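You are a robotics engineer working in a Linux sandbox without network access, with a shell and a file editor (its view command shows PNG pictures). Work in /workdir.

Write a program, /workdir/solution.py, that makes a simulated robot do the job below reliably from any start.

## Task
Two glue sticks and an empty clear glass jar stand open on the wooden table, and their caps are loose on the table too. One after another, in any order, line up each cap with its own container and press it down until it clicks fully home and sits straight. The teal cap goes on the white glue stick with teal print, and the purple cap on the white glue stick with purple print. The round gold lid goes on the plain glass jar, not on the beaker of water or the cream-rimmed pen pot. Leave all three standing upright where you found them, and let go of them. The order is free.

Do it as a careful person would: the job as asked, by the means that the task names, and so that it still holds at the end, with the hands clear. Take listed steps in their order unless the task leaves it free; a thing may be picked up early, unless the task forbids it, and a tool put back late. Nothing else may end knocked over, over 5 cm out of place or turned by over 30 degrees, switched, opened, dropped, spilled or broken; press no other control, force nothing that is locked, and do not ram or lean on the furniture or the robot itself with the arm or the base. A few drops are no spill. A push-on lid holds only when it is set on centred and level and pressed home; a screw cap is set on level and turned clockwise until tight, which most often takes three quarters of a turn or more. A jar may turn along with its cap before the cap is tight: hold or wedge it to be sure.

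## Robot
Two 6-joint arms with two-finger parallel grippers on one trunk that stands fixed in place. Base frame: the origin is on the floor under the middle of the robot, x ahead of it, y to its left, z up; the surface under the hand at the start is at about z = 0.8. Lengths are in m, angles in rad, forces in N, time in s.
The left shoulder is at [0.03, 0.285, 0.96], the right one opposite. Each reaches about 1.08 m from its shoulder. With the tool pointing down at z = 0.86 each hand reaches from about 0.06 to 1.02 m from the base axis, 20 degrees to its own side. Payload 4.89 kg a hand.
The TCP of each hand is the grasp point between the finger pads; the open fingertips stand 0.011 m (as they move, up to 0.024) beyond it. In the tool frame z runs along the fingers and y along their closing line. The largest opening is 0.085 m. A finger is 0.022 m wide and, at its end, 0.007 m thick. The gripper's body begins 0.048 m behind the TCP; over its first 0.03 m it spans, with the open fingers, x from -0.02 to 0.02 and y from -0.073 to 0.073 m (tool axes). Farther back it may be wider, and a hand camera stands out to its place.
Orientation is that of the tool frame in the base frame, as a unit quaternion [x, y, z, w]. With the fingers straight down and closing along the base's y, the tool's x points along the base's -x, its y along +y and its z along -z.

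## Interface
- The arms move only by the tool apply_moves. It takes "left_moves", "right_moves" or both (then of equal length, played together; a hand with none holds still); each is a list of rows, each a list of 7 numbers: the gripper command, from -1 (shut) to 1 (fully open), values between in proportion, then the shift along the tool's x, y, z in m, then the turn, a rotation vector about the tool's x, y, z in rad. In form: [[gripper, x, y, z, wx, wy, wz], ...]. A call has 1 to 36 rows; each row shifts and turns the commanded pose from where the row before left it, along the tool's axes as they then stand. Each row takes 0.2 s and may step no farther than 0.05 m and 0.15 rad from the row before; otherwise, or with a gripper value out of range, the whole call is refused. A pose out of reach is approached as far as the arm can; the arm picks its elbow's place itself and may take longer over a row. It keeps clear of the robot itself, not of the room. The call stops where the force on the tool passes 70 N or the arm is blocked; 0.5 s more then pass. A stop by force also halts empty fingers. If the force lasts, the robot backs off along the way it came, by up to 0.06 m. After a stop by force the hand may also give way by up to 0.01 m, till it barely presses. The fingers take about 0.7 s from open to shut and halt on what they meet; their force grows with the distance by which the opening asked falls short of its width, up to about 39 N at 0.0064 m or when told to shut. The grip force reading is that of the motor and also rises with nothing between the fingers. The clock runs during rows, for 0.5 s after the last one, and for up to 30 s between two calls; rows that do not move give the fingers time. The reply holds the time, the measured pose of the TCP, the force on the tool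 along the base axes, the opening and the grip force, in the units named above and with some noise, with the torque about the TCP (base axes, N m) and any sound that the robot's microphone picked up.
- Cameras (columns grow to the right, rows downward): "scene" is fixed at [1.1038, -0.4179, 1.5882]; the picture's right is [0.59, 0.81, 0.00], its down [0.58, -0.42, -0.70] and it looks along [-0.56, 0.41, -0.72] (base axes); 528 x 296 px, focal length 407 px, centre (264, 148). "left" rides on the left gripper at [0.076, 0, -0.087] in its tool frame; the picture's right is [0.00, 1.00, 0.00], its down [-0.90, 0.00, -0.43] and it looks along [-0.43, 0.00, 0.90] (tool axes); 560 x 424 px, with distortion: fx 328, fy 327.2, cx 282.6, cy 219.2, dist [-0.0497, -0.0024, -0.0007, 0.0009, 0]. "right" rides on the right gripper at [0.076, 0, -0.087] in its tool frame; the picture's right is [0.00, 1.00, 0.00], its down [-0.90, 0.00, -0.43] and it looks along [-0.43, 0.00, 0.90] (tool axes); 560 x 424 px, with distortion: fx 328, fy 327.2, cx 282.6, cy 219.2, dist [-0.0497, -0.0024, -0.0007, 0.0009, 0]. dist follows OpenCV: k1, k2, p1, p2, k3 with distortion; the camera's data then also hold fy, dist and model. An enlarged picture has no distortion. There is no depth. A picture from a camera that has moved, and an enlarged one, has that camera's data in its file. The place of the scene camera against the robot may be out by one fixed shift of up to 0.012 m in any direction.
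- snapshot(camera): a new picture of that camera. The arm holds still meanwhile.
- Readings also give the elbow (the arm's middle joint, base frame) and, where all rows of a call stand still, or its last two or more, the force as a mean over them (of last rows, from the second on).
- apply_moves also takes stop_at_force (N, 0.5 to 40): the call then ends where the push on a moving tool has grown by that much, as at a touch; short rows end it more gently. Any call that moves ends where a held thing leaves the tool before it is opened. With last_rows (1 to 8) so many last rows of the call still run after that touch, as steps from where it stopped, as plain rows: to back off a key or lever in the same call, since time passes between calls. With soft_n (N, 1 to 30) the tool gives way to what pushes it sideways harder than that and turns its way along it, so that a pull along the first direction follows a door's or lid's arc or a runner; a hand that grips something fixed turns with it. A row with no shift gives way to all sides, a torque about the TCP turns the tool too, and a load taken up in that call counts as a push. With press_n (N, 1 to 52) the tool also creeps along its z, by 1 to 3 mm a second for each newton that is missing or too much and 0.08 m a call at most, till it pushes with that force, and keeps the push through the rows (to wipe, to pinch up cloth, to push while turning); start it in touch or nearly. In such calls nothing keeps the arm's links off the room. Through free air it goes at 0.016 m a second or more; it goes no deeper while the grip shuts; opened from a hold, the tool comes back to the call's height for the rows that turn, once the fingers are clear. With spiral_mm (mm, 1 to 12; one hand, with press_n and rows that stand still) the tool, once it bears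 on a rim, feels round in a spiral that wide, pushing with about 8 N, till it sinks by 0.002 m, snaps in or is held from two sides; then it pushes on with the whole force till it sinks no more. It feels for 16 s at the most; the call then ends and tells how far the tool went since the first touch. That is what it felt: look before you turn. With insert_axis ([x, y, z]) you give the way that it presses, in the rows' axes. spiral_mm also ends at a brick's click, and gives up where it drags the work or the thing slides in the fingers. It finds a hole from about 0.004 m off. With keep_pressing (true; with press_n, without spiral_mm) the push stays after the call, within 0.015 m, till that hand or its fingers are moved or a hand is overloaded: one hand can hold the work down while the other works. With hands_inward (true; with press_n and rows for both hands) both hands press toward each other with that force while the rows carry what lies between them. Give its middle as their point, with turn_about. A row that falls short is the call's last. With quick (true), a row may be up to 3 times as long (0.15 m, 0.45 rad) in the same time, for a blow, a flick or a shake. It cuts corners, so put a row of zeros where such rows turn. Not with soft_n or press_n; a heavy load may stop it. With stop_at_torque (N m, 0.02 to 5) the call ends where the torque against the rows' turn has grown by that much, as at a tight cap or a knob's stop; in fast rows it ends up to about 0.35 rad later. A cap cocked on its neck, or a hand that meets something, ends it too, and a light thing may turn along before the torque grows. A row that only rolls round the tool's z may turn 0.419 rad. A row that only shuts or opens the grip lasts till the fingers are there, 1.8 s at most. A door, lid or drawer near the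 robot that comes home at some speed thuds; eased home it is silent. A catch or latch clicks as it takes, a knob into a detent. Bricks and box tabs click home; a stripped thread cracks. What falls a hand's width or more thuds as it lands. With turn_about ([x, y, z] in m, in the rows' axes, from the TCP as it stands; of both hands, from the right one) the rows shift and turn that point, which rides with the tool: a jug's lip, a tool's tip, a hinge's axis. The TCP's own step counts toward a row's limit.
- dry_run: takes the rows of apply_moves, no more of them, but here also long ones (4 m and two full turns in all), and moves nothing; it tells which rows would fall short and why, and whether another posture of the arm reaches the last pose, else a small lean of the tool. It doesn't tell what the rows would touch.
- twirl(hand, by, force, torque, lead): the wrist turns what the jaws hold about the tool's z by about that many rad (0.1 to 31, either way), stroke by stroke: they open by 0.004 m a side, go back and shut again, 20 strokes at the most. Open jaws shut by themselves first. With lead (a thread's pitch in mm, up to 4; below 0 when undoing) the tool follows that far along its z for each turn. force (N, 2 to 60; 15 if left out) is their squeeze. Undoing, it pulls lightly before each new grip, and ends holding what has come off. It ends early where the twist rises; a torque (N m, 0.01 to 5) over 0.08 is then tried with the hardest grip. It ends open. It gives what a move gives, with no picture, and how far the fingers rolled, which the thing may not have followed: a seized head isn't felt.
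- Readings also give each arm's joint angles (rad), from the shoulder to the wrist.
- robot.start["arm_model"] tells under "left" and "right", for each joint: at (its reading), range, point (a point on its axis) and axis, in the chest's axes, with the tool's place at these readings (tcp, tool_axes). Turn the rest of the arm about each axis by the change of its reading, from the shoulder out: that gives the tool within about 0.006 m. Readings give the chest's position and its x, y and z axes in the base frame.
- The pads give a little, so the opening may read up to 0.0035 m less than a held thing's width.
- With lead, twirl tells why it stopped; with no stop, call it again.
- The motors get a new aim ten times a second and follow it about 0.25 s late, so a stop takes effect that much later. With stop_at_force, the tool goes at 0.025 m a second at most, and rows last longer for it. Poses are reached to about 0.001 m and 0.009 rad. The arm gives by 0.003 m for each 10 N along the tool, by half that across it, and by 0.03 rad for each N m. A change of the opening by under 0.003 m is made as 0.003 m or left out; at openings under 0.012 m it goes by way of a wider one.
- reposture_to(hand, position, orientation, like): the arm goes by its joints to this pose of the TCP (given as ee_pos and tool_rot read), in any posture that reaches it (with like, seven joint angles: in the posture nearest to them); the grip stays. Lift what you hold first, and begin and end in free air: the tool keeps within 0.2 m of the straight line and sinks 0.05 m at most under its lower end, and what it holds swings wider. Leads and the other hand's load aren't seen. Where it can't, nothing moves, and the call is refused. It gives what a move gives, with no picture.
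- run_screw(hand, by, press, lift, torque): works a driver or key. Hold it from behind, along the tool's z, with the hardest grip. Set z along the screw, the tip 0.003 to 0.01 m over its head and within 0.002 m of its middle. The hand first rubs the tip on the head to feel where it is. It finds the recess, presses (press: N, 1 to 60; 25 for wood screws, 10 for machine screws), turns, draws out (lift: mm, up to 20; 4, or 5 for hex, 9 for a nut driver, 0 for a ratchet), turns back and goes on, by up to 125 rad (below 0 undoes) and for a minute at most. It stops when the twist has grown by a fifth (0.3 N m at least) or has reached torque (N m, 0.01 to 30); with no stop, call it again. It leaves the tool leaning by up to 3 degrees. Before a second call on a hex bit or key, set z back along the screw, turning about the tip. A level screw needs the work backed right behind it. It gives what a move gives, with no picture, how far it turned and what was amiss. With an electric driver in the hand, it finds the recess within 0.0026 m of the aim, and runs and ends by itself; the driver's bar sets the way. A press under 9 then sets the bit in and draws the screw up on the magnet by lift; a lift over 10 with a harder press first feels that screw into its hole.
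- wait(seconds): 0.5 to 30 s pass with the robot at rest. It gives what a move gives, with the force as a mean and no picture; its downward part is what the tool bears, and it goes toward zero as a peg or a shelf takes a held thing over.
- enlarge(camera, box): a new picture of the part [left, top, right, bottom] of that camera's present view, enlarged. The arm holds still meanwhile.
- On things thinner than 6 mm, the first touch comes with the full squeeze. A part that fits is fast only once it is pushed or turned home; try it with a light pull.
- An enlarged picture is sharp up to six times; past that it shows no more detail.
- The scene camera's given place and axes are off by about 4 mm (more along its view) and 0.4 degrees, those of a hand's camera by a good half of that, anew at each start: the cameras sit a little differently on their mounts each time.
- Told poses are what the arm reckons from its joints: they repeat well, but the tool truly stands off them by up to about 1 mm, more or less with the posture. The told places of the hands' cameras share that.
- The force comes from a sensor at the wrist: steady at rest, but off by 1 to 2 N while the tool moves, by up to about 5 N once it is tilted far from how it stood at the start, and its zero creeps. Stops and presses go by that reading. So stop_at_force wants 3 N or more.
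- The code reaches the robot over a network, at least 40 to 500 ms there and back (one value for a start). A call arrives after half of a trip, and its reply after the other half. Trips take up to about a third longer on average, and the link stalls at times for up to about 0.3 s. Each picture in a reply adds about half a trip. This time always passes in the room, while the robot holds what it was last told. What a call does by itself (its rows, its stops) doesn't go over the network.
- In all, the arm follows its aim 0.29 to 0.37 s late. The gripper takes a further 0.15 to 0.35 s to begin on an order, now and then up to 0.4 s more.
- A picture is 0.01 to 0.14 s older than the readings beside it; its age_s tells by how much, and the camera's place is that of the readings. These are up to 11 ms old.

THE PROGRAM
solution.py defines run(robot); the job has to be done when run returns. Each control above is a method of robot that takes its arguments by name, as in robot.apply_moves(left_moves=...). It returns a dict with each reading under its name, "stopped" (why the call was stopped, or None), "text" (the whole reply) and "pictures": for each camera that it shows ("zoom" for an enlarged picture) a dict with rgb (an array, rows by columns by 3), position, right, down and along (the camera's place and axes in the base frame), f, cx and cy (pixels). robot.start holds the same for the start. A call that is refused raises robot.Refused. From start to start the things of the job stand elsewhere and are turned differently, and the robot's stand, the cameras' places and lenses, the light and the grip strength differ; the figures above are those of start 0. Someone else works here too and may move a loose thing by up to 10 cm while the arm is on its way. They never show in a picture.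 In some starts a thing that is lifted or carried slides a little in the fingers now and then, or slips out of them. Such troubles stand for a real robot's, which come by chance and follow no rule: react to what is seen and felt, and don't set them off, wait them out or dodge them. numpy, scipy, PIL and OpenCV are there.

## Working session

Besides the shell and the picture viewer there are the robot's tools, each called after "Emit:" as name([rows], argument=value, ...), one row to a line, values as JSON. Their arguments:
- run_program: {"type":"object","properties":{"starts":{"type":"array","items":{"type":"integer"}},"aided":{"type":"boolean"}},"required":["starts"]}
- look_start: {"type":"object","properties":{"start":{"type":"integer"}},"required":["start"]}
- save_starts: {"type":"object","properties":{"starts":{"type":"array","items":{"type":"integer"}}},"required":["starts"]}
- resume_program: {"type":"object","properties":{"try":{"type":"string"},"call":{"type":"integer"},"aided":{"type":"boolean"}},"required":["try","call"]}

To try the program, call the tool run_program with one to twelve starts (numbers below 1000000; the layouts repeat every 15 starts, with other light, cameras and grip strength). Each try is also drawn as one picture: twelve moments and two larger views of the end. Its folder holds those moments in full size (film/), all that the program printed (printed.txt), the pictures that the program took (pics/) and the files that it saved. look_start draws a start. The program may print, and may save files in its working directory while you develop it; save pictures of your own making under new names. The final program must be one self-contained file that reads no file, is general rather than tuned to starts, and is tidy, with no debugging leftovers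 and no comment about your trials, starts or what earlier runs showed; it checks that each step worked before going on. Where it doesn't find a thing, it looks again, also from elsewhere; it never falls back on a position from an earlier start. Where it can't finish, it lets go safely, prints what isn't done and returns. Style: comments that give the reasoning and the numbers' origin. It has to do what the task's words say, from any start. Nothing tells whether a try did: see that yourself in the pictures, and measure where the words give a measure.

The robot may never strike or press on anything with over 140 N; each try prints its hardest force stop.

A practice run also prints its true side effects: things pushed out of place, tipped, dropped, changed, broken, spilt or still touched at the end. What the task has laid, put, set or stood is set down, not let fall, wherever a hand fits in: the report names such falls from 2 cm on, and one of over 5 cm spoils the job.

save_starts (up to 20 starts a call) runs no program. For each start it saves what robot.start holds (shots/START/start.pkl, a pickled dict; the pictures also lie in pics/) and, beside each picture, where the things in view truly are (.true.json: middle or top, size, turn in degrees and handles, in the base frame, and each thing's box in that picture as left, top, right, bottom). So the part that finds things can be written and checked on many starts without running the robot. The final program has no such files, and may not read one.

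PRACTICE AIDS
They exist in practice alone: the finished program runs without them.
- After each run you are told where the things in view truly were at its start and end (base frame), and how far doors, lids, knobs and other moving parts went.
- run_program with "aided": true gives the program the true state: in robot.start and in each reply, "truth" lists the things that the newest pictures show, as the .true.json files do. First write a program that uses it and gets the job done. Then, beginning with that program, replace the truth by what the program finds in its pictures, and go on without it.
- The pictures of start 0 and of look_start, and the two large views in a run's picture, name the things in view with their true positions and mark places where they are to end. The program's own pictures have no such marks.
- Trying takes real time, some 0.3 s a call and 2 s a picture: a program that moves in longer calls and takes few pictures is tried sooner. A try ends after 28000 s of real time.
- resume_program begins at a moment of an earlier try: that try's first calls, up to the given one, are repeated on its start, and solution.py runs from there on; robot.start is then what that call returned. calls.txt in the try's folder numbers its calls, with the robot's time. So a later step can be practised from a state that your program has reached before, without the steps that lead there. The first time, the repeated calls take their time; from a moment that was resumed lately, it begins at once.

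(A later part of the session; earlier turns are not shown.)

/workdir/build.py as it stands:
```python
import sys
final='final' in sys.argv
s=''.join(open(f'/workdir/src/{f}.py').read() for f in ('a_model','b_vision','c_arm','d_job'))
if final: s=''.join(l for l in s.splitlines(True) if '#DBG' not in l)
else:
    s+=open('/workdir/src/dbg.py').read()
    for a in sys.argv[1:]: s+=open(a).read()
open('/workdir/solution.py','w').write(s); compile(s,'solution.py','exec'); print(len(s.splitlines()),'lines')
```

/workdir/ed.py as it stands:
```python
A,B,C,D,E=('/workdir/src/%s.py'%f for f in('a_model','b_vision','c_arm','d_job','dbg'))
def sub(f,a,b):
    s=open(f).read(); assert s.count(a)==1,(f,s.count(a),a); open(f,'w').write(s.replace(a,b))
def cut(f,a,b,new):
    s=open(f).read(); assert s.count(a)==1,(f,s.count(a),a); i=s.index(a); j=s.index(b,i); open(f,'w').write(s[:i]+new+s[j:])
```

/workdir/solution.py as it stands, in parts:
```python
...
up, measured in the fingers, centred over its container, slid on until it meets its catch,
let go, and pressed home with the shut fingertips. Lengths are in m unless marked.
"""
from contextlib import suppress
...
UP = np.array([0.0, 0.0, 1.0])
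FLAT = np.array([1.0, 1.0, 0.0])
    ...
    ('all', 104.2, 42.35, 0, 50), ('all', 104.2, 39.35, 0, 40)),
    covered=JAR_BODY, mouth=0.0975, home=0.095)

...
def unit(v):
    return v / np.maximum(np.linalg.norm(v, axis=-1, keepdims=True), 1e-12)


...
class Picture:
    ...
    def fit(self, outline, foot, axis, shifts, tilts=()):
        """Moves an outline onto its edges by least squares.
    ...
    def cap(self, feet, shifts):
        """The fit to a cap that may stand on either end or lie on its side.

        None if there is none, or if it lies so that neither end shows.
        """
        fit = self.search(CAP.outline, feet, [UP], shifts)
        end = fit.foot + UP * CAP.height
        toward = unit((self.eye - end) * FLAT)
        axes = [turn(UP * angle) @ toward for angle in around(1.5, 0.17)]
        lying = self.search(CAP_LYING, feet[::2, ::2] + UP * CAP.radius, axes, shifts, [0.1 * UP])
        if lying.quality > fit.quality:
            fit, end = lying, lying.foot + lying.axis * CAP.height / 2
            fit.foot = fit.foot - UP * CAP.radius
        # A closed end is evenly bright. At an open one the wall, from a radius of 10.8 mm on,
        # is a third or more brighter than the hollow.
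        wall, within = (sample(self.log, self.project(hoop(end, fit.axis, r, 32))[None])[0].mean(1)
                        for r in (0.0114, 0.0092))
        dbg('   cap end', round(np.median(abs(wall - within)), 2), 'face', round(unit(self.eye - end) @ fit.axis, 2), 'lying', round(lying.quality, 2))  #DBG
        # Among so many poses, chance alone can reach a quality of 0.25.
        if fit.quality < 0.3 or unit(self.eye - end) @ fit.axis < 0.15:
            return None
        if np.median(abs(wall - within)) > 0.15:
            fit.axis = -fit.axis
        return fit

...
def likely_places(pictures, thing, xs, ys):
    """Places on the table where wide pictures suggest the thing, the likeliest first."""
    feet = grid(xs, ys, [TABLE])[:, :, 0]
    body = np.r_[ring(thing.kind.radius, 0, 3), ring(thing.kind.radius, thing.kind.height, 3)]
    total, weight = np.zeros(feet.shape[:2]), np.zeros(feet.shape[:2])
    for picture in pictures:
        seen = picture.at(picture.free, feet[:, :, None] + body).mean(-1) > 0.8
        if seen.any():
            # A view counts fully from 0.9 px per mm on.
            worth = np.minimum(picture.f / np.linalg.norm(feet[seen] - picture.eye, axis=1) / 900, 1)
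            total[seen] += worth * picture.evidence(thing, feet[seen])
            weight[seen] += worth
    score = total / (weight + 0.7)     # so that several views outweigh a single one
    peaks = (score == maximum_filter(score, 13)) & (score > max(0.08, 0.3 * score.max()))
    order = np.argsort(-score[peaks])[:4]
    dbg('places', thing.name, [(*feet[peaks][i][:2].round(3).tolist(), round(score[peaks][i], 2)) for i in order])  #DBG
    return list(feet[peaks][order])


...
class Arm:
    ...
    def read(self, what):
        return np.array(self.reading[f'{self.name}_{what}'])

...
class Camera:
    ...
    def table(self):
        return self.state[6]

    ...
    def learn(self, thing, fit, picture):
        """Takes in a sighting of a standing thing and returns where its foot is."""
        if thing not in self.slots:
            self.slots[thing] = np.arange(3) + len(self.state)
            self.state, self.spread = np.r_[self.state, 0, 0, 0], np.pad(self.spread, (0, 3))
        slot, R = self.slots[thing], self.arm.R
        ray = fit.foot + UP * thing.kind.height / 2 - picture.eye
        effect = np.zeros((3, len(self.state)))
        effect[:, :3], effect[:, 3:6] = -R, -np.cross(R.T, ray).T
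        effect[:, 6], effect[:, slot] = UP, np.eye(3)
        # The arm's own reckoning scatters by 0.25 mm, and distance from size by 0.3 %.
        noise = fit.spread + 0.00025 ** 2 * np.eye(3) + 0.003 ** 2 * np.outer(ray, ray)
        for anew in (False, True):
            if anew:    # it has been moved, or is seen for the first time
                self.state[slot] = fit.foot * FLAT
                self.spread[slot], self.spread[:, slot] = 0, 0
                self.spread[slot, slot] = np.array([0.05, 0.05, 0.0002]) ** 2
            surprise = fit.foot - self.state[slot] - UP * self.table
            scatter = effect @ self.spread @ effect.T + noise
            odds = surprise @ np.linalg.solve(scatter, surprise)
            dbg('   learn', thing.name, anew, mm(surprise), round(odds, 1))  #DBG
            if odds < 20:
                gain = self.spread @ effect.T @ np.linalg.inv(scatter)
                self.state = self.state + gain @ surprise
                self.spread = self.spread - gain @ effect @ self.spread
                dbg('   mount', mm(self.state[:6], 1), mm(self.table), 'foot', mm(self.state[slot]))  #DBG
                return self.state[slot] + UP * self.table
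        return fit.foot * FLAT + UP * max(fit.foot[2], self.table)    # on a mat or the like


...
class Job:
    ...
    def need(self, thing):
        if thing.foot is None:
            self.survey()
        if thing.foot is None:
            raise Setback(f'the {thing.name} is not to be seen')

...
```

```bash
cd /workdir && cat src/d_job.py
```

```text
# ----------------------------------------------------------------------------- the job

class Job:
    def __init__(self, robot):
        self.robot = robot
        self.arms = [Arm(robot, 'left'), Arm(robot, 'right')]
        # The jar comes first: once it is shut, no cap can fall into it.
        self.containers = [
            Thing('jar', JAR, 'gold', cover=Thing('gold lid', LID, 'gold')),
            Thing('teal glue stick', STICK, 'teal', cover=Thing('teal cap', CAP, 'teal')),
            Thing('purple glue stick', STICK, 'purple', cover=Thing('purple cap', CAP, 'purple'))]
        self.things = [t for c in self.containers for t in (c, c.cover)]
        self.surveys = 0

    def use(self, arm):
        """Parks the other arm."""
        for other in self.arms:
            if other is not arm:
                other.travel(other.parked)

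    def nearest_first(self, *spots):
        return sorted(self.arms, key=lambda arm: max(length((s - arm.base) * FLAT) for s in spots))

    # Finding things

    def survey(self):
        """Looks over all that the arms can reach and finds the things that are missing."""
        yaw = (0.0, 0.6, -0.6)[self.surveys % 3]     # from another side each time
        self.surveys += 1
        pictures = []
        for arm, ys in zip(self.arms, ((-0.04, 0.2), (-0.28,))):
            self.use(arm)
            for x, y in grid((0.35, 0.55, 0.75), ys).reshape(-1, 2):
                poses = (Pose([x, y, SURVEY], yaw, lean) for lean in (0.0, 0.2))
                pose = next(filter(arm.reaches, poses), None)
                if pose:
                    arm.travel(pose)
                    pictures.append(arm.camera.wide())
        xs, ys = np.arange(0.2, 1.1, 0.004), np.arange(-0.65, 0.55, 0.004)
        for thing in self.things:
            if thing.foot is None:
                for foot in likely_places(pictures, thing, xs, ys):
                    if self.inspect(self.nearest_first(foot)[0], thing, foot, 0.018, 1):
                        break

    def sight(self, arm, thing, guess, doubt):
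        """Measures a thing that should stand within doubt of guess; False if it doesn't."""
        kind, camera, cover = thing.kind, arm.camera, thing.cover
        guess = guess * FLAT + UP * camera.table
        room = hull(kind, guess, margin=doubt)
        if cover:
            room = np.r_[room, hull(cover.kind, guess + UP * kind.height)]
        picture = camera.close(room)
        feet = guess + grid(around(doubt, 0.001), around(doubt, 0.001), [0])
        slack = 0.004 * np.eye(3)
        if kind is CAP:
            fit = picture.cap(feet, slack)
        else:
            fit = picture.search(kind.covered if cover else kind.outline, feet, [UP], slack)
        if fit: dbg(' sight', arm.name, thing.name, _LOG['n'], round(fit.quality, 2), mm(fit.foot), fit.axis.round(2))  #DBG
        if not fit or not fit.good or abs(fit.foot[2] - camera.table) > 0.01:
            return False
        if kind is STICK:     # told apart by the ring at the shoulder
            marks = picture.contour(outline_mm(('near', 60.3, 11.2, 0, 20)), fit.foot, UP)[0][4:-4]
        else:
            marks = fit.foot + ring(0.5 * kind.radius, 0.6 * kind.height)
        if kind is not JAR and not picture.shows(thing.tint, marks):
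            return False
        if cover:
            thing.seat = None if arm.hold else picture.seat(thing, fit.foot)
            if not thing.seat:
                fit = picture.fit(kind.outline, fit.foot, UP, slack)
        thing.foot, thing.axis = camera.learn(thing, fit, picture), fit.axis
        if thing.place is None:
            thing.place = thing.foot
        if thing.seat:
            cover.foot, cover.axis = thing.foot + UP * kind.home + thing.seat.foot, thing.seat.axis
        return True

    def inspect(self, arm, thing, guess, doubt, views):
        """Measures a thing from that many sides; a third side stands in for a hidden one."""
        self.use(arm)
        misses = 0
        for swing in (-0.7, 0.7, 0.0, -0.35, 0.35):
            pose = arm.camera.viewpoint(guess + UP * thing.kind.height / 2, swing, LOOK)
            if pose is None:
                continue
            arm.travel(pose)
            if self.sight(arm, thing, guess, doubt):
                # A lying cap shows its ends from few sides, and needs no great accuracy.
                guess, doubt, views = thing.foot, 0.012, 0 if thing.lying else views - 1
            else:
                misses += 1
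            if views == 0 or misses == 2:
                break
        return views == 0

    def locate(self, arm, thing, views=2):
        """Measures a thing where it was last seen, or else looks for it around there."""
        last = thing.foot * FLAT + UP * TABLE
        if self.inspect(arm, thing, last, 0.012, views):
            return
        dbg('MOVED?', thing.name)  #DBG
        pictures = []
        for swing in (0.8, 0.0, -0.8):
            pose = arm.camera.viewpoint(last, swing, SURVEY, 0.12 if arm.hold else 0.35)
            if pose:
                arm.travel(pose)
                pictures.append(arm.camera.wide())
        xs, ys = (c + around(0.16, 0.004) for c in last[:2])
        for foot in likely_places(pictures, thing, xs, ys):
            if self.inspect(arm, thing, foot, 0.018, views):
                return
        thing.foot = None
        raise Setback(f'the {thing.name} is not near where it was')

    # Choosing poses

    def clearance(self, pose, opening, own):
        """Least distance from the hand to the things that it is not working on."""
        points = hand_points(opening) @ pose.R.T + pose.p
        least = points[:, 2].min() - TABLE + 0.01     # the table is known better than they are
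        for thing in self.things:
            if thing not in own and thing.foot is not None:
                kind = thing.kind
                radius = np.hypot(kind.radius, thing.lying * kind.height / 2)
                beside = np.linalg.norm((points - thing.foot) * FLAT, axis=1) - radius
                above = points[:, 2] - thing.foot[2] - kind.height
                least = min(least, np.maximum(beside, above).min())
        return least

    def stance(self, arm, point, spot, lean, opening, own, sidle=0.0, swings=SWINGS):
        """A pose that puts a point of the tool on a spot, turned to where there is room.

        It must be within reach, as must the way straight up from it. None if there is none.
        """
        options = []
        for swing in swings:
            pose = Pose.placing(point, spot, arm.bearing(spot) + swing, lean)
            room = min(self.clearance(pose.shifted(-s * pose.heading), opening, own)
                       for s in {0.0, sidle})
            if room > 0.005:
                options.append((0.004 * abs(swing) - min(room, 0.025), pose))
        for _, pose in sorted(options, key=lambda option: option[0]):
            if arm.reaches(pose.raised(CARRY)) and arm.reaches(pose):
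                return pose
        return None

    def gripping(self, arm, kind, foot, axis, lean, own):
        """The pose for a cover that stands there; one askew has to tilt between the pads."""
        pads = UP * (fingertip(2 * kind.radius) - kind.inset)
        yaws = arm.bearing(foot) + SWINGS
        crosswise = abs(axis[1] * np.cos(yaws) - axis[0] * np.sin(yaws))
        return self.stance(arm, pads, foot + axis * kind.grip, lean, kind.opening, own,
                           kind.sidle, SWINGS[crosswise < 0.05])

    def holding(self, arm, foot, own):
        """The pose that holds the cover upright, as it sits in the fingers, with its foot there."""
        hold, kind = arm.hold, arm.hold.thing.kind
        return self.stance(arm, hold.foot, foot, hold.lean, kind.opening, own, kind.sidle)

    def plan(self, container, arms):
        """The arm and the grasp with which the cover can be both taken and put on.

        Leaning the hand adds up to 0.13 m of reach; the least lean that serves is taken.
        """
        cover = container.cover
        seated = container.foot + UP * container.kind.home
        own = [cover, container]
        for lean in np.arange(0, 0.8, 0.12):
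            for arm in arms:
                grasp = self.gripping(arm, cover.kind, cover.foot, cover.axis, lean,
                                      own if container.seat else [cover])
                if grasp and self.gripping(arm, cover.kind, seated, UP, lean, own):
                    dbg('plan', arm.name, 'lean', round(lean, 2), 'swing', round(grasp.yaw - arm.bearing(cover.foot), 2))  #DBG
                    return arm, grasp
        raise Setback(f'no arm can bring the {cover.name} to the {container.name}')

    # Handling

    def take(self, arm, cover, grasp, rest):
        """Comes down around a cover from above, and grips it."""
        kind = cover.kind
        try:
            arm.feel_to(grasp.shifted(-kind.sidle * grasp.heading))
            if kind.sidle:
                arm.feel_to(grasp)
            arm.fingers(0.0)
            dbg('grip', arm.read('width'), arm.read('grip_force'), mm(arm.p - grasp.p))  #DBG
            if not arm.grips(cover):
                raise Setback(f'the fingers missed the {cover.name}')
        except Setback:
            self.release(arm, kind)
            raise
        # The pads centre and square it across the jaws.
        foot, axis = np.array([cover.foot - arm.p, cover.axis]) @ arm.R * [1, 0, 1]
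        arm.hold = Hold(cover, foot, unit(axis), rest)

    def release(self, arm, kind):
        """Opens and leaves the way the hand came; jaws at a lid's sides would lift it."""
        arm.hold = None
        arm.fingers(kind.opening)
        if kind.sidle:
            arm.move(arm.aim.shifted(-kind.sidle * arm.aim.heading), step=0.004)
        arm.move(arm.aim.shifted(UP * 0.04), step=0.008)
        arm.travel(arm.aim.raised(CARRY))

    def pick(self, arm, container, grasp):
        """Lifts a cover off the table, or off its container if it lies there askew."""
        cover = container.cover
        kind, planned = cover.kind, cover.foot
        back = -kind.sidle * grasp.heading
        arm.fingers(kind.opening)
        arm.travel(grasp.shifted(back).raised(CARRY))
        if not container.seat:
            # A last look from just above, as it may have been moved while the arm came.
            arm.feel_to(grasp.shifted(back + UP * 0.045))
            if not self.sight(arm, cover, planned, 0.006) or not cover.upright:
                raise Setback(f'the {cover.name} has been moved')
            grasp = grasp.shifted(cover.foot - planned)
        self.take(arm, cover, grasp, rest=grasp)
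        if container.seat:
            container.seat, arm.hold.axis_bias = None, np.zeros(3)
        self.gauge(arm)
        arm.go(arm.aim.raised(CARRY))

    def put_down(self, arm):
        """Sets the held cover down by touch, and lets go."""
        cover, rest = arm.hold.thing, arm.hold.rest
        arm.travel(rest.raised(CARRY))
        arm.move(rest.shifted(UP * 0.015), stop_at_force=4)
        arm.lower(rest.shifted(-UP * 0.004))
        cover.foot = cover.place
        self.release(arm, cover.kind)

    def stand_up(self, cap):
        """Brings a fallen cap one step nearer to standing on its open end.

        With the cap's axis in the plane in which the hand leans, going from a lean of 45
        degrees to the opposite one gives it a quarter turn. Where no arm can do that, the cap
        is only brought back to its place. One that is left lying is laid crosswise to the
        arm, where both leans are within reach.
        """
        pads = UP * (fingertip(2 * CAP.radius) - 0.002)     # tips 3 mm off the table
        middle = cap.foot + UP * (CAP.radius if cap.lying else CAP.height / 2)
        slant = np.pi / 4
        for first, then in ((-slant, slant), (slant, -slant), (0.0, 0.0), (0.4, 0.4)):
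            stands = cap.lying == (first != then)
            rest = cap.place + UP * (CAP.height / 2 if stands else CAP.radius)
            for arm in self.nearest_first(cap.foot):
                swings = SWINGS
                if cap.lying:     # so that its closed end comes up
                    heading = -cap.axis if then < 0 else cap.axis
                    swings = [wrapped(np.arctan2(heading[1], heading[0]) - arm.bearing(middle), 0)]
                grasp = self.stance(arm, pads, middle, first, CAP.opening, [cap], swings=swings)
                swings = SWINGS if stands else SWINGS[abs(SWINGS) > 1.2]
                drop = self.stance(arm, pads, rest, then, CAP.opening, [cap], swings=swings)
                if grasp and drop:
                    dbg('STANDUP', arm.name, cap.axis.round(2), round(first, 2), round(grasp.yaw - arm.bearing(middle), 2), round(drop.yaw - arm.bearing(rest), 2))  #DBG
                    self.use(arm)
                    arm.fingers(CAP.opening)
                    arm.travel(grasp.raised(CARRY))
                    self.take(arm, cap, grasp, rest=drop)
                    self.put_down(arm)
                    return self.locate(arm, cap)
        raise Setback(f'the {cap.name} lies where no hand can take it')

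    def gauge(self, arm):
        """Measures the cover in the fingers, where it can slide and turn between the pads."""
        hold, R = arm.hold, arm.R
        kind = hold.thing.kind
        foot, axis = arm.carried()
        for doubt in (0.003, 0.012):
            picture = arm.camera.close(hull(kind, foot, axis, doubt), own_load=True)
            slides = around(doubt, 0.001)
            feet = foot + grid(slides, around(0.001, 0.001), slides) @ R.T
            axes = [turn(R[:, 1] * angle) @ axis for angle in around(30 * doubt, 0.09)]
            fit = picture.search(kind.outline, feet, axes, 0.003 * np.eye(3), [0.1 * R[:, 1]])
            dbg(' gauge', _LOG['n'], round(fit.quality, 2), 'tilt', mm(fit.axis @ R - hold.axis + (0 if hold.axis_bias is None else hold.axis_bias), 0), arm.read('width'))  #DBG
            if fit.quality > 0.35:
                break
        if not fit.good:
            raise Setback(f'the {hold.thing.name} sits badly in the fingers')
        # The dark pads bias the tilt by up to 0.03 rad. The first picture, with the cover
        # still upright on the table, tells by how much; 0.025 rad of change is no noise.
        if hold.axis_bias is None:
            hold.axis_bias = hold.axis - fit.axis @ R
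        if length(fit.axis @ R + hold.axis_bias - hold.axis) > 0.025:
            hold.axis = unit(fit.axis @ R + hold.axis_bias)
        axis = R @ hold.axis
        foot = fit.foot + (fit.axis - axis) * kind.height / 2
        foot = (picture.fit(kind.outline, foot, axis, 0.003 * np.eye(3)).foot - arm.p) @ R
        dbg('    slid', mm(foot - hold.foot), 'foot', mm(foot), 'z', mm((arm.p + R @ foot)[2] - arm.camera.table))  #DBG
        hold.foot = foot
        hold.rest = self.holding(arm, hold.thing.place, [hold.thing]) or hold.rest

    def hover(self, arm, container):
        """Holds the cover 6 mm over the container, with both measured from there."""
        kind, camera, hold, cover = container.kind, arm.camera, arm.hold, container.cover
        for _ in range(5):
            pose = self.holding(arm, container.foot + UP * kind.home, [container, cover])
            if pose is None:
                raise Setback(f'the {cover.name} cannot be put on in this grip')
            if length((pose.p - arm.p) * FLAT) > 0.01 or length(pose.R - arm.R) > 0.1:
                arm.travel(pose.raised(CARRY))
                self.gauge(arm)
            spot = container.foot + UP * (kind.height + 0.009)
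            arm.feel_to(Pose.placing(hold.foot, spot, pose.yaw, hold.lean))
            arm.nudge(-UP * 0.003)     # a last short step takes up the joints' slack
            picture = camera.close(hull(kind, container.foot, margin=0.005))
            feet = container.foot + grid(around(0.005, 0.001), around(0.005, 0.001), [0])
            fit = picture.search(kind.covered, feet, [UP], np.diag([0.003, 0.003, 0.0004]))
            dbg(' under', _LOG['n'], round(fit.quality, 2), mm(fit.foot - container.foot), 'lean', round(hold.lean, 3))  #DBG
            if not fit.good:
                self.locate(arm, container)
                if length((container.foot - spot) * FLAT) < 0.003:
                    raise Setback(f'the {cover.name} hides the {container.name} in this grip')
                continue
            container.foot = fit.foot * FLAT + UP * camera.table
            self.gauge(arm)
            if length(arm.carried()[1] - UP) < 0.02:
                return
        raise Setback(f'the {cover.name} cannot be lined up')

    def set_on(self, arm, container):
        """Puts the held cover on the container as far as its catch, and lets go.

        The arm follows steps of 2 mm and more to 0.1 mm, better than its readings tell, so
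        the way down is reckoned from the pictures alone.
        """
        kind, cover = container.kind, container.cover
        # A cap has some 0.3 mm of play on its neck. A cover that comes to rest on the edge is
        # lifted and measured again; if that doesn't help, it is tried a little aside.
        for offset in [*np.zeros((2, 3)), *ring(0.0005, 0, 5), *ring(0.001, 0, 6)]:
            self.hover(arm, container)
            level = arm.aim.shifted(container.foot + offset - arm.carried()[0])    # foot on foot
            arm.move(level.shifted(UP * (kind.height + 0.003)))
            arm.lower(level.shifted(UP * (kind.home - 0.003)))
            dbg('  rests', mm(arm.aim.p[2] - level.p[2], 1), mm(offset @ turn([0, 0, level.yaw]), 1), arm.read('wrist_force'))  #DBG
            if arm.aim.p[2] - level.p[2] < kind.mouth:
                cover.foot = container.foot + UP * kind.home
                return self.release(arm, cover.kind)
            arm.move(level.shifted(UP * (kind.height + 0.009)), step=0.004)
        raise Setback(f'the {cover.name} does not go on')

    def press(self, arm, container):
        """Presses on the cover's middle with shut fingers, harder until it clicks."""
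        kind, cover = container.kind, container.cover
        top = UP * (kind.home + cover.kind.height)
        for lean in np.arange(0, 0.8, 0.12):
            # A leaning hand touches with the lower edge of its fingertips.
            tip = np.array([0.011 * (lean > 0), 0, fingertip(0.0)])
            pose = self.stance(arm, tip, container.foot + top, lean, 0.0, [container, cover])
            if pose:
                break
        else:
            raise Setback(f'the {container.name} is out of reach')
        arm.fingers(0.0)
        arm.travel(pose.raised(CARRY))
        if not self.sight(arm, container, container.foot, 0.006) or not container.capped:
            raise Setback(f'the {cover.name} is not ready to be pressed')
        spot = container.foot + top

        def to_go():
            return spot - arm.p - arm.R @ tip

        clear = UP * (max(0.0, container.seat.foot[2]) + 0.005)
        arm.feel_to(Pose.placing(tip, spot + clear, pose.yaw, lean))
        unloaded, clicks, pressed = arm.push, arm.clicks, False
        # The arm gives 0.3 to 0.6 mm per N, so a step of 2.5 mm adds 8 N at most. Catches
        # take up to 45 N; the robot stops by itself at 70 N. Fingertips that get 5 mm below
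        # the cover's top have missed it.
        for _ in range(30):
            going = arm.nudge(0.6 * to_go() * FLAT - UP * 0.0025)
            dbg('    press', mm(-to_go()), arm.read('wrist_force'))  #DBG
            pressed = not going or arm.clicks > clicks or arm.push - unloaded > 52
            if pressed or to_go()[2] > 0.005:
                break
        for _ in range(12):     # ease off along the same line, so as not to tip it
            if arm.push - unloaded < 2:
                break
            arm.nudge(0.6 * to_go() * FLAT + UP * 0.004)
        arm.move(arm.aim.shifted(UP * 0.015), step=0.005)
        arm.travel(arm.aim.raised(CARRY))
        arm.fingers(OPEN)
        if not pressed:
            raise Setback(f'the fingers found no hold on the {cover.name}')

    def need(self, thing):
        if thing.foot is None:
            self.survey()
        if thing.foot is None:
            raise Setback(f'the {thing.name} is not to be seen')

    def review(self, arm, container):
        """Measures a container and its cover anew, wherever that is."""
        self.locate(arm, container)
        if not container.seat:
            self.need(container.cover)
            self.locate(arm, container.cover)

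    def shut(self, container):
        """Brings one container from whatever state it is in to shut, and checks that."""
        cover = container.cover
        self.need(container)
        spots = [thing.foot for thing in (container, cover) if thing.foot is not None]
        arm = self.nearest_first(*spots)[0]
        # The hand needs 0.1 m around it, and a neighbour may have been moved by as much.
        for other in self.containers:
            if other is not container and other.foot is not None:
                if min(length((other.foot - spot) * FLAT) for spot in spots) < 0.2:
                    self.locate(arm, other, views=1)
        self.review(arm, container)
        for _ in range(4):
            if not cover.upright:
                self.stand_up(cover)
        if not cover.upright:
            raise Setback(f'the {cover.name} will not stand')
        if not container.capped:
            best, grasp = self.plan(container, self.nearest_first(cover.foot, container.foot))
            if best is not arm:     # each arm goes by its own camera
                self.review(best, container)
                arm, grasp = self.plan(container, [best])
            self.use(arm)
            self.pick(arm, container, grasp)
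            self.set_on(arm, container)
        self.press(arm, container)
        self.locate(arm, container)
        if not container.capped or container.seat.foot[2] > 0.003:
            raise Setback(f'the {cover.name} is not home')

    def let_go(self):
        """Leaves both hands empty, open and above the things."""
        for arm in self.arms:
            if arm.hold:
                self.put_down(arm)
            arm.travel(arm.aim.raised(CARRY))
            arm.fingers(OPEN)

    def run(self):
        todo = list(self.containers)
        # Three goes at each, and then three more at any that is left.
        for container in [c for c in self.containers for _ in range(3)] * 2:
            if container in todo:
                try:
                    self.let_go()
                    self.shut(container)
                    todo.remove(container)
                    print(f'The {container.name} is shut.')
                except (Setback, self.robot.Refused) as setback:
                    print(f'Setback: {setback}.')
                    dbg('SETBACK', setback)  #DBG
        for _ in range(2):
            with suppress(Setback, self.robot.Refused):
                self.let_go()
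        for container in todo:
            print(f'Not done: the {container.cover.name} is not home on the {container.name}.')


def run(robot):
    Job(robot).run()
```

```bash
cd /workdir && cat src/dbg.py; cat st.py; cat sm.py; ls runs | tail -20
```

```text
import time, pickle, cv2, numpy as np
np.set_printoptions(suppress=True, linewidth=200, legacy='1.25')
_LOG = {'f': None, 'n': 0, 'save': True, 't': 0.0}
def dbg(*a):
    if _LOG['f'] is None: _LOG['f'] = open('log.txt', 'w')
    print(f"[{_LOG['t']:.0f}]", *a, file=_LOG['f'], flush=True)
def mm(v, d=2): return (np.asarray(v) * 1000).round(d)
def dbg_fit(pic, outline, foot, axis):
    _LOG['n'] += 1
    if not _LOG['save']: return
    im = (pic.rgb * (0.6 + 0.4 * pic.free[..., None])).astype(np.uint8)
    for p in pic.contour(outline, foot, axis)[1]:
        if abs(p).max() < 5000: cv2.circle(im, tuple(int(v) for v in p * 16), 12, (255, 0, 0), -1, cv2.LINE_AA, 4)
    _LOG['last'] = im
    if _LOG['save'] is True: cv2.imwrite(f"fit{_LOG['n']:03d}.jpg", im[..., ::-1])
def dbg_truth(reply):
    for t in reply.get('truth') or []:
        if any(w in t['name'] for w in ('glue', 'lid', 'jar')) and 'size' in t:
            key = (t['name'], tuple(t['centre']), t.get('tilt'))
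            if key not in _LOG.setdefault('seen', set()):
                _LOG['seen'].add(key); dbg('      TRUTH', *key)
def dbg_reply(arm):
    r = arm.reading; _LOG['t'] = r['t']
    if r.get('heard'): dbg('  HEARD', r['heard'])
    if r['stopped']: dbg('  STOP', r['stopped'][:260], 'F', arm.read('wrist_force'))
import re,glob,sys,numpy as np,collections
Q=collections.defaultdict(list)
for d in sorted(glob.glob(f'runs/{sys.argv[1]}*'),key=lambda s:int(s.split('start')[1])):
    L=open(d+'/log.txt').read()
    rests=re.findall(r'rests ([\d.]+)',L)
    fin={}
    for n,p,t in re.findall(r'TRUTH (lid|glue stick cap) \(([^)]*)\) (\d+)',L):
        p=eval(p)
        if .87<p[2]<.909: fin[n[:3],round(p[0],1),round(p[1],1)]=(p[2],t)
    slid=[np.abs(list(map(float,s.split()))).max() for s in re.findall(r'slid \[(.*?)\]',L)]
    print(d[5:],rests,'snaps',L.count('HEARD snap'),'moved',L.count('MOVED'),'setb',L.count('SETBACK'),'short',L.count('SHORT'),'maxslid',max(slid),[v for v in fin.values()])
    for m in re.finditer(r'sight \w+ (.*) \d+ (-?[\d.]+) \[',L): Q['sight '+m[1].split()[-1]].append(float(m[2]))
    for k in('under','gauge','seat1'): Q[k]+=[float(x) for x in re.findall(k+r' \d+ (-?[\d.]+)',L)]
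    Q['-end']+=[-float(x) for x in re.findall(r'cap end ([\d.]+)',L)]
    for t in('teal','purple','gold'): Q['green '+t]+=[abs(float(x)) for x in re.findall('green '+t+r' (-?[\d.]+)',L) if abs(float(x))>.05]
    Q['-green gold']+=[-float(x) for x in re.findall(r'green gold (-?[\d.]+)',L)]
    for m in re.finditer(r'places (.*?) \[\((.*?)\)',L): Q['top '+m[1]].append(float(m[2].split(',')[2]))
for k,v in Q.items(): print(k,len(v),np.sort(v)[:10])
import sys,glob,re
for d in sorted(glob.glob(f'/workdir/runs/{sys.argv[1]}*'),key=lambda s:int(s.split('start')[1])):
    print('==',d[14:]); pat=sys.argv[2] if len(sys.argv)>2 else 'SETBACK|MOVED|thud|left the tool|SHORT|LAG'
    for l in open(d+'/log.txt'):
        if re.search(pat,l): print(l.rstrip()[:int(sys.argv[3]) if len(sys.argv)>3 else 130])
018_start6
018_start7
018_start8
018_start9
019_start8
020_start14
021_start11
021_start20
022_start15
022_start16
022_start17
022_start18
022_start19
022_start21
022_start22
022_start23
022_start24
022_start25
022_start26
022_start29
```

```bash
cd /workdir && python3 - <<'EOF'
exec(open('ed.py').read())
sub(A,"mouth=0.0975, home=0.095","mouth=0.0985, home=0.095")
sub(B,"""        # A closed end is evenly bright. At an open one the wall, from a radius of 10.8 mm on,
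        # is a third or more brighter than the hollow.
""","""        # A closed end is evenly bright. At an open one the wall, from a radius of 10.8 mm on,
        # is brighter than the hollow: by a third at a glancing view, twice as bright head-on.
        facing = unit(self.eye - end) @ fit.axis
""")
sub(B,"""        if fit.quality < 0.3 or unit(self.eye - end) @ fit.axis < 0.15:
            return None
        if np.median(abs(wall - within)) > 0.15:
""","""        if fit.quality < 0.3 or facing < 0.15:
            return None
        if np.median(abs(wall - within)) > 0.11 + 0.3 * facing:
""")
sub(C,"""        return fit.foot * FLAT + UP * max(fit.foot[2], self.table)    # on a mat or the like
""","""        # A cover may have come to lie on a mat or the like; containers keep to the table.
        return fit.foot * FLAT + UP * max(self.table, 0.0 if thing.cover else fit.foot[2])
""")
sub(D,"""    def need(self, thing):
""","""    def need(self, thing):
        \"\"\"Makes sure that the thing's place is known, at least roughly.\"\"\"
""")
sub(A,"""let go, and pressed home with the shut fingertips. Lengths are in m unless marked.
""","""let go, and pressed home with the shut fingertips. After any setback (a thing moved, a cover
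dropped or askew) the pair is looked at anew and taken up from the state it is in; a fallen
cap is stood up first. Lengths are in m unless marked.
""")
EOF
grep -h 'cap end' runs/021*/log.txt | awk '{print $4,$6,$8}' | sort -n | tail -30 | tr '\n' ';'; echo; python3 build.py final; awk 'length>100{print FILENAME": "FNR": "length}' solution.py; python3 -m pyflakes solution.py 2>&1 | head; grep -n 'dbg\|_LOG\|truth' solution.py
```

```text
0.03 0.07 0.05;0.03 0.14 0.06;0.03 0.2 0.07;0.03 0.31 0.57;0.03 0.31 0.57;0.03 0.32 0.58;0.03 0.87 0.16;0.03 0.89 0.15;0.03 0.89 0.15;0.03 0.89 0.16;0.03 0.89 0.16;0.03 0.89 0.17;0.03 0.89 0.18;0.03 0.89 0.18;0.03 0.89 0.18;0.03 0.89 0.19;0.04 0.86 0.13;0.04 0.89 0.17;0.04 0.89 0.17;0.04 0.89 0.2;0.05 0.31 0.58;0.05 0.85 0.13;0.05 0.86 0.16;0.05 0.87 0.13;0.08 0.89 0.15;0.13 0.89 0.2;0.15 0.1 0.53;0.18 0.11 0.53;0.19 0.1 0.52;0.46 0.23 0.58;
1199 lines
solution.py: 461: 101
python3.13: No module named pyflakes
```

```bash
cd /workdir && python3 - <<'EOF'
exec(open('ed.py').read())
sub(B,"""            worth = np.minimum(picture.f / np.linalg.norm(feet[seen] - picture.eye, axis=1) / 900, 1)
""","""            away = np.linalg.norm(feet[seen] - picture.eye, axis=1)
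            worth = np.minimum(picture.f / away / 900, 1)
""")
EOF
python3 build.py final; awk 'length>100{print FILENAME": "FNR": "length}' solution.py
python3 - <<'EOF'
import ast,re,collections
s=open('/workdir/solution.py').read(); t=ast.parse(s)
words=collections.Counter(re.findall(r'[A-Za-z_]\w*',re.sub(r'#.*','',s)))
for n in ast.walk(t):
    if isinstance(n,(ast.FunctionDef,ast.ClassDef)) and words[n.name]<2: print('unused def',n.name)
    if isinstance(n,ast.FunctionDef):
        st=[m.id for m in ast.walk(n) if isinstance(m,ast.Name) and isinstance(m.ctx,ast.Store)]
        ld={m.id for m in ast.walk(n) if isinstance(m,ast.Name) and isinstance(m.ctx,ast.Load)}
        for v in set(st)-ld-{'_'}: print('unused local',n.name,v)
        for a in n.args.args:
            if a.arg not in ld and a.arg!='self': print('unused arg',n.name,a.arg)
for n in t.body:
    if isinstance(n,ast.Assign):
        for x in n.targets:
            if words[x.id]<2: print('unused const',x.id)
    if isinstance(n,(ast.Import,ast.ImportFrom)):
        for a in n.names:
            if words[a.asname or a.name]<2: print('unused import',a.name)
EOF
cp solution.py final_v2.py
```

```text
1200 lines
```

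Emit:
run_program(starts=[100], aided=false)

```text
start 100: the program ran to its end; ended at 378 s after 185 calls; force stops 0; side effects: none; picture: runs/023_start100/film.png
truly, at the start (base frame, m): glue stick middle [0.583, -0.078, 0.844], turned -162.0 degrees; glue stick middle [0.548, -0.233, 0.844], turned -119.0 degrees; button jar middle [0.836, 0.093, 0.852], turned -115.0 degrees; glue stick cap middle [0.537, -0.141, 0.817], turned -135.0 degrees; glue stick cap middle [0.658, -0.021, 0.817], turned -135.0 degrees; filling cup middle [0.548, -0.527, 0.847], turned 45.0 degrees; wooden clapper middle [0.679, -0.488, 0.821], turned -42.0 degrees; trigger middle [0.674, -0.613, 0.95], turned to -0.0 degrees (shut 0.0, open 17.0); silicone iron rest middle [0.799, -0.41, 0.803], turned -45.0 degrees
truly, at the end (base frame, m): glue stick middle [0.584, -0.078, 0.844], turned -162.0 degrees; glue stick middle [0.548, -0.233, 0.844], turned -119.0 degrees; button jar middle [0.836, 0.093, 0.852], turned -115.0 degrees; glue stick cap middle [0.548, -0.233, 0.88], turned -159.0 degrees; glue stick cap middle [0.584, -0.078, 0.88], turned -121.0 degrees; filling cup middle [0.548, -0.527, 0.847], turned 45.0 degrees; wooden clapper middle [0.679, -0.488, 0.821], turned -42.0 degrees; silicone iron rest middle [0.799, -0.41, 0.803], turned -45.0 degrees; trigger middle [0.674, -0.613, 0.95], turned to -0.0 degrees (shut 0.0, open 17.0); water sprayer middle [0.665, -0.631, 0.897], turned -115.0 degrees
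truly, parts that move: trigger turns from 0 (shut) to 17 (open) degrees: -0 at the start, -0 to -0 on the way, -0 at the end; spray button slides from 0 (shut) to 5 (open) mm: -0 at the start, -0 to -0 on the way, -0 at the end; filler flap turns from 0 (shut) to 125 (open) degrees: 0 at the start, 0 to 0 on the way, 0 at the end; steam dial turns from 0 (shut) to 120 (open) degrees: 0 at the start, 0 to 0 on the way, 0 at the end; heat dial turns from 0 (shut) to 270 (open) degrees: 0 at the start, 0 to 0 on the way, 0 at the end
The jar is shut.
The teal glue stick is shut.
The purple glue stick is shut.
```

View /workdir/runs/023_start100/film.png

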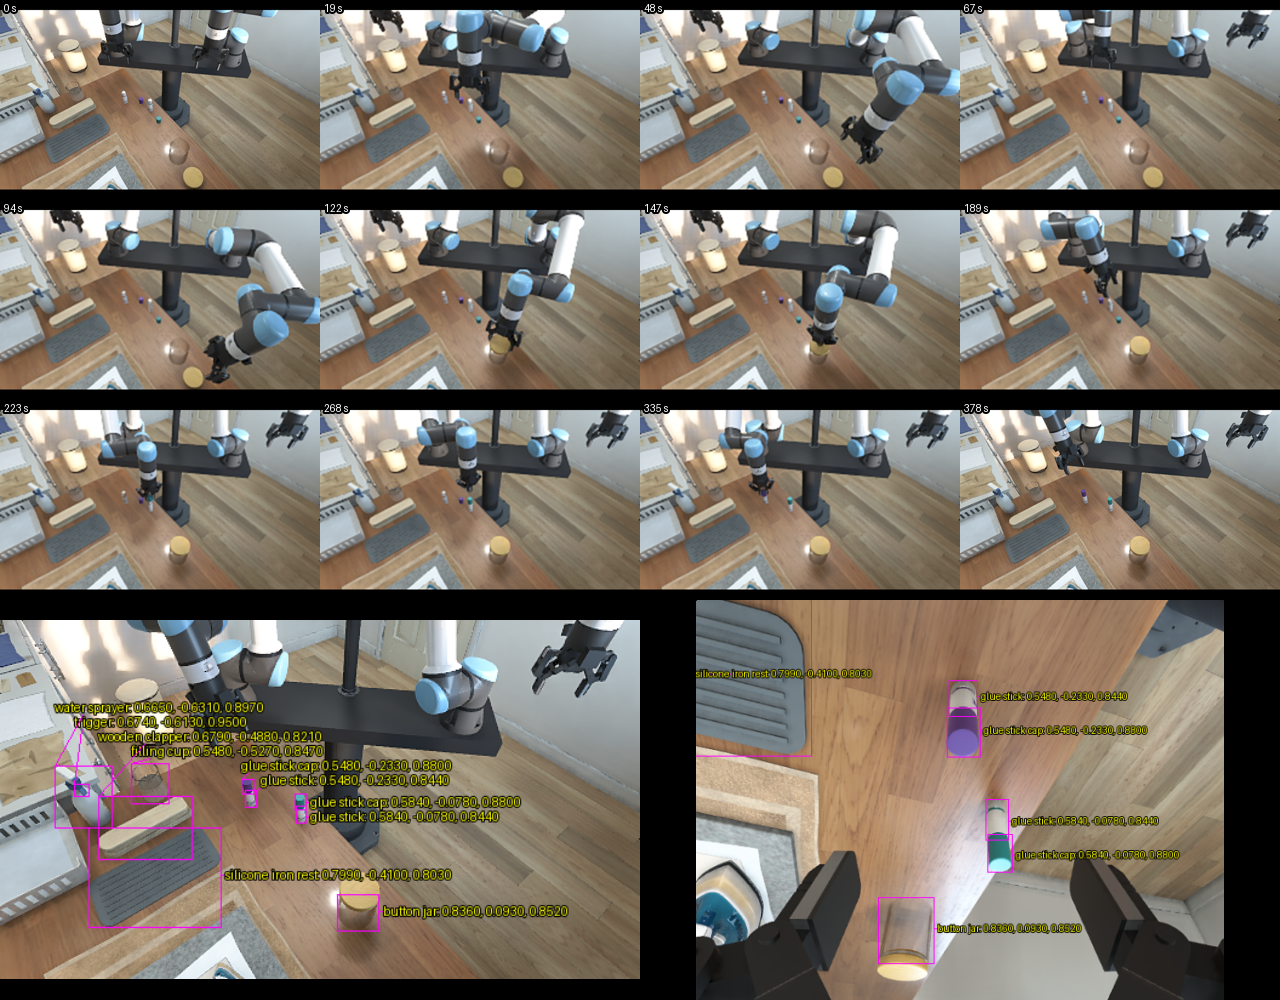

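```bash
cd /workdir && cmp solution.py final_v2.py && ls runs/023_start100 runs/023_start100/film && cat runs/023_start100/printed.txt
```

```text
runs/023_start100:
calls.txt
film
film.png
pics
printed.txt
solution.py

runs/023_start100/film:
00_0s.png
01_19s.png
02_48s.png
03_67s.png
04_94s.png
05_122s.png
06_147s.png
07_189s.png
08_223s.png
09_268s.png
10_335s.png
11_378s.png
The jar is shut.
The teal glue stick is shut.
The purple glue stick is shut.
```

```bash
cd /workdir && head -c 1200 runs/023_start100/calls.txt; echo; grep -ci 'snap\b' runs/023_start100/calls.txt; ls runs/023_start100/pics | wc -l; ls runs/023_start100/pics | head -100 | tr '\n' ' '
```

```text
1 2.9 s apply_moves
2 5.8 s apply_moves
3 6.2 s snapshot
4 8.9 s apply_moves
5 9.2 s snapshot
6 12.4 s apply_moves
7 12.7 s snapshot
8 15.5 s apply_moves
9 15.8 s snapshot
10 18.9 s apply_moves
11 19.2 s snapshot
12 22.0 s apply_moves
13 22.3 s snapshot
14 26.3 s apply_moves
15 28.8 s apply_moves
16 29.1 s snapshot
17 31.9 s apply_moves
18 32.2 s snapshot
19 34.7 s apply_moves
20 35.0 s snapshot
21 40.7 s apply_moves
22 45.0 s apply_moves
23 45.3 s enlarge
24 48.0 s apply_moves
25 48.2 s enlarge
26 53.3 s apply_moves
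27 57.2 s apply_moves
28 57.5 s enlarge
29 60.1 s apply_moves
30 60.4 s enlarge
31 63.8 s apply_moves
32 64.1 s enlarge
33 66.7 s apply_moves
34 67.0 s enlarge
35 70.8 s apply_moves
36 75.2 s apply_moves
37 75.6 s enlarge
38 79.6 s apply_moves
39 79.9 s enlarge
40 83.7 s apply_moves
41 84.0 s enlarge
42 88.1 s apply_moves
43 88.4 s enlarge
44 93.8 s apply_moves
45 99.5 s apply_moves
46 99.8 s enlarge
47 103.2 s apply_moves
48 105.8 s apply_moves
49 107.3 s apply_moves
50 107.6 s enlarge
51 110.7 s apply_moves
52 114.1 s apply_moves
53 114.4 s enlarge
54 117.6 s apply_moves
55 119.2 s apply_moves
56 119.5 s enlarge
57 120.0 s enlarge
58 121.9 s apply_moves
59 126.1 s ap
0
116
000_left.json 000_left.png 000_right.json 000_right.png 000_scene.json 000_scene.png 004_left.json 004_left.png 006_left.json 006_left.png 009_left.json 009_left.png 011_left.json 011_left.png 014_left.json 014_left.png 016_left.json 016_left.png 020_right.json 020_right.png 023_right.json 023_right.png 025_right.json 025_right.png 029_zoom.json 029_zoom.png 032_zoom.json 032_zoom.png 036_zoom.json 036_zoom.png 039_zoom.json 039_zoom.png 041_zoom.json 041_zoom.png 044_zoom.json 044_zoom.png 048_zoom.json 048_zoom.png 050_zoom.json 050_zoom.png 053_zoom.json 053_zoom.png 055_zoom.json 055_zoom.png 060_zoom.json 060_zoom.png 065_zoom.json 065_zoom.png 069_zoom.json 069_zoom.png 072_zoom.json 072_zoom.png 073_zoom.json 073_zoom.png 085_zoom.json 085_zoom.png 099_zoom.json 099_zoom.png 102_zoom.json 102_zoom.png 105_zoom.json 105_zoom.png 108_zoom.json 108_zoom.png 110_zoom.json 110_zoom.png 112_zoom.json 112_zoom.png 115_zoom.json 115_zoom.png 120_zoom.json 120_zoom.png 123_zoom.json 123_zoom.png 127_zoom.json 127_zoom.png 130_zoom.json 130_zoom.png 131_zoom.json 131_zoom.png 138_zoom.json 138_zoom.png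 139_zoom.json 139_zoom.png 148_zoom.json 148_zoom.png 163_zoom.json 163_zoom.png 165_zoom.json 165_zoom.png 167_zoom.json 167_zoom.png 170_zoom.json 170_zoom.png 172_zoom.json 172_zoom.png 174_zoom.json 174_zoom.png 177_zoom.json 177_zoom.png 
```

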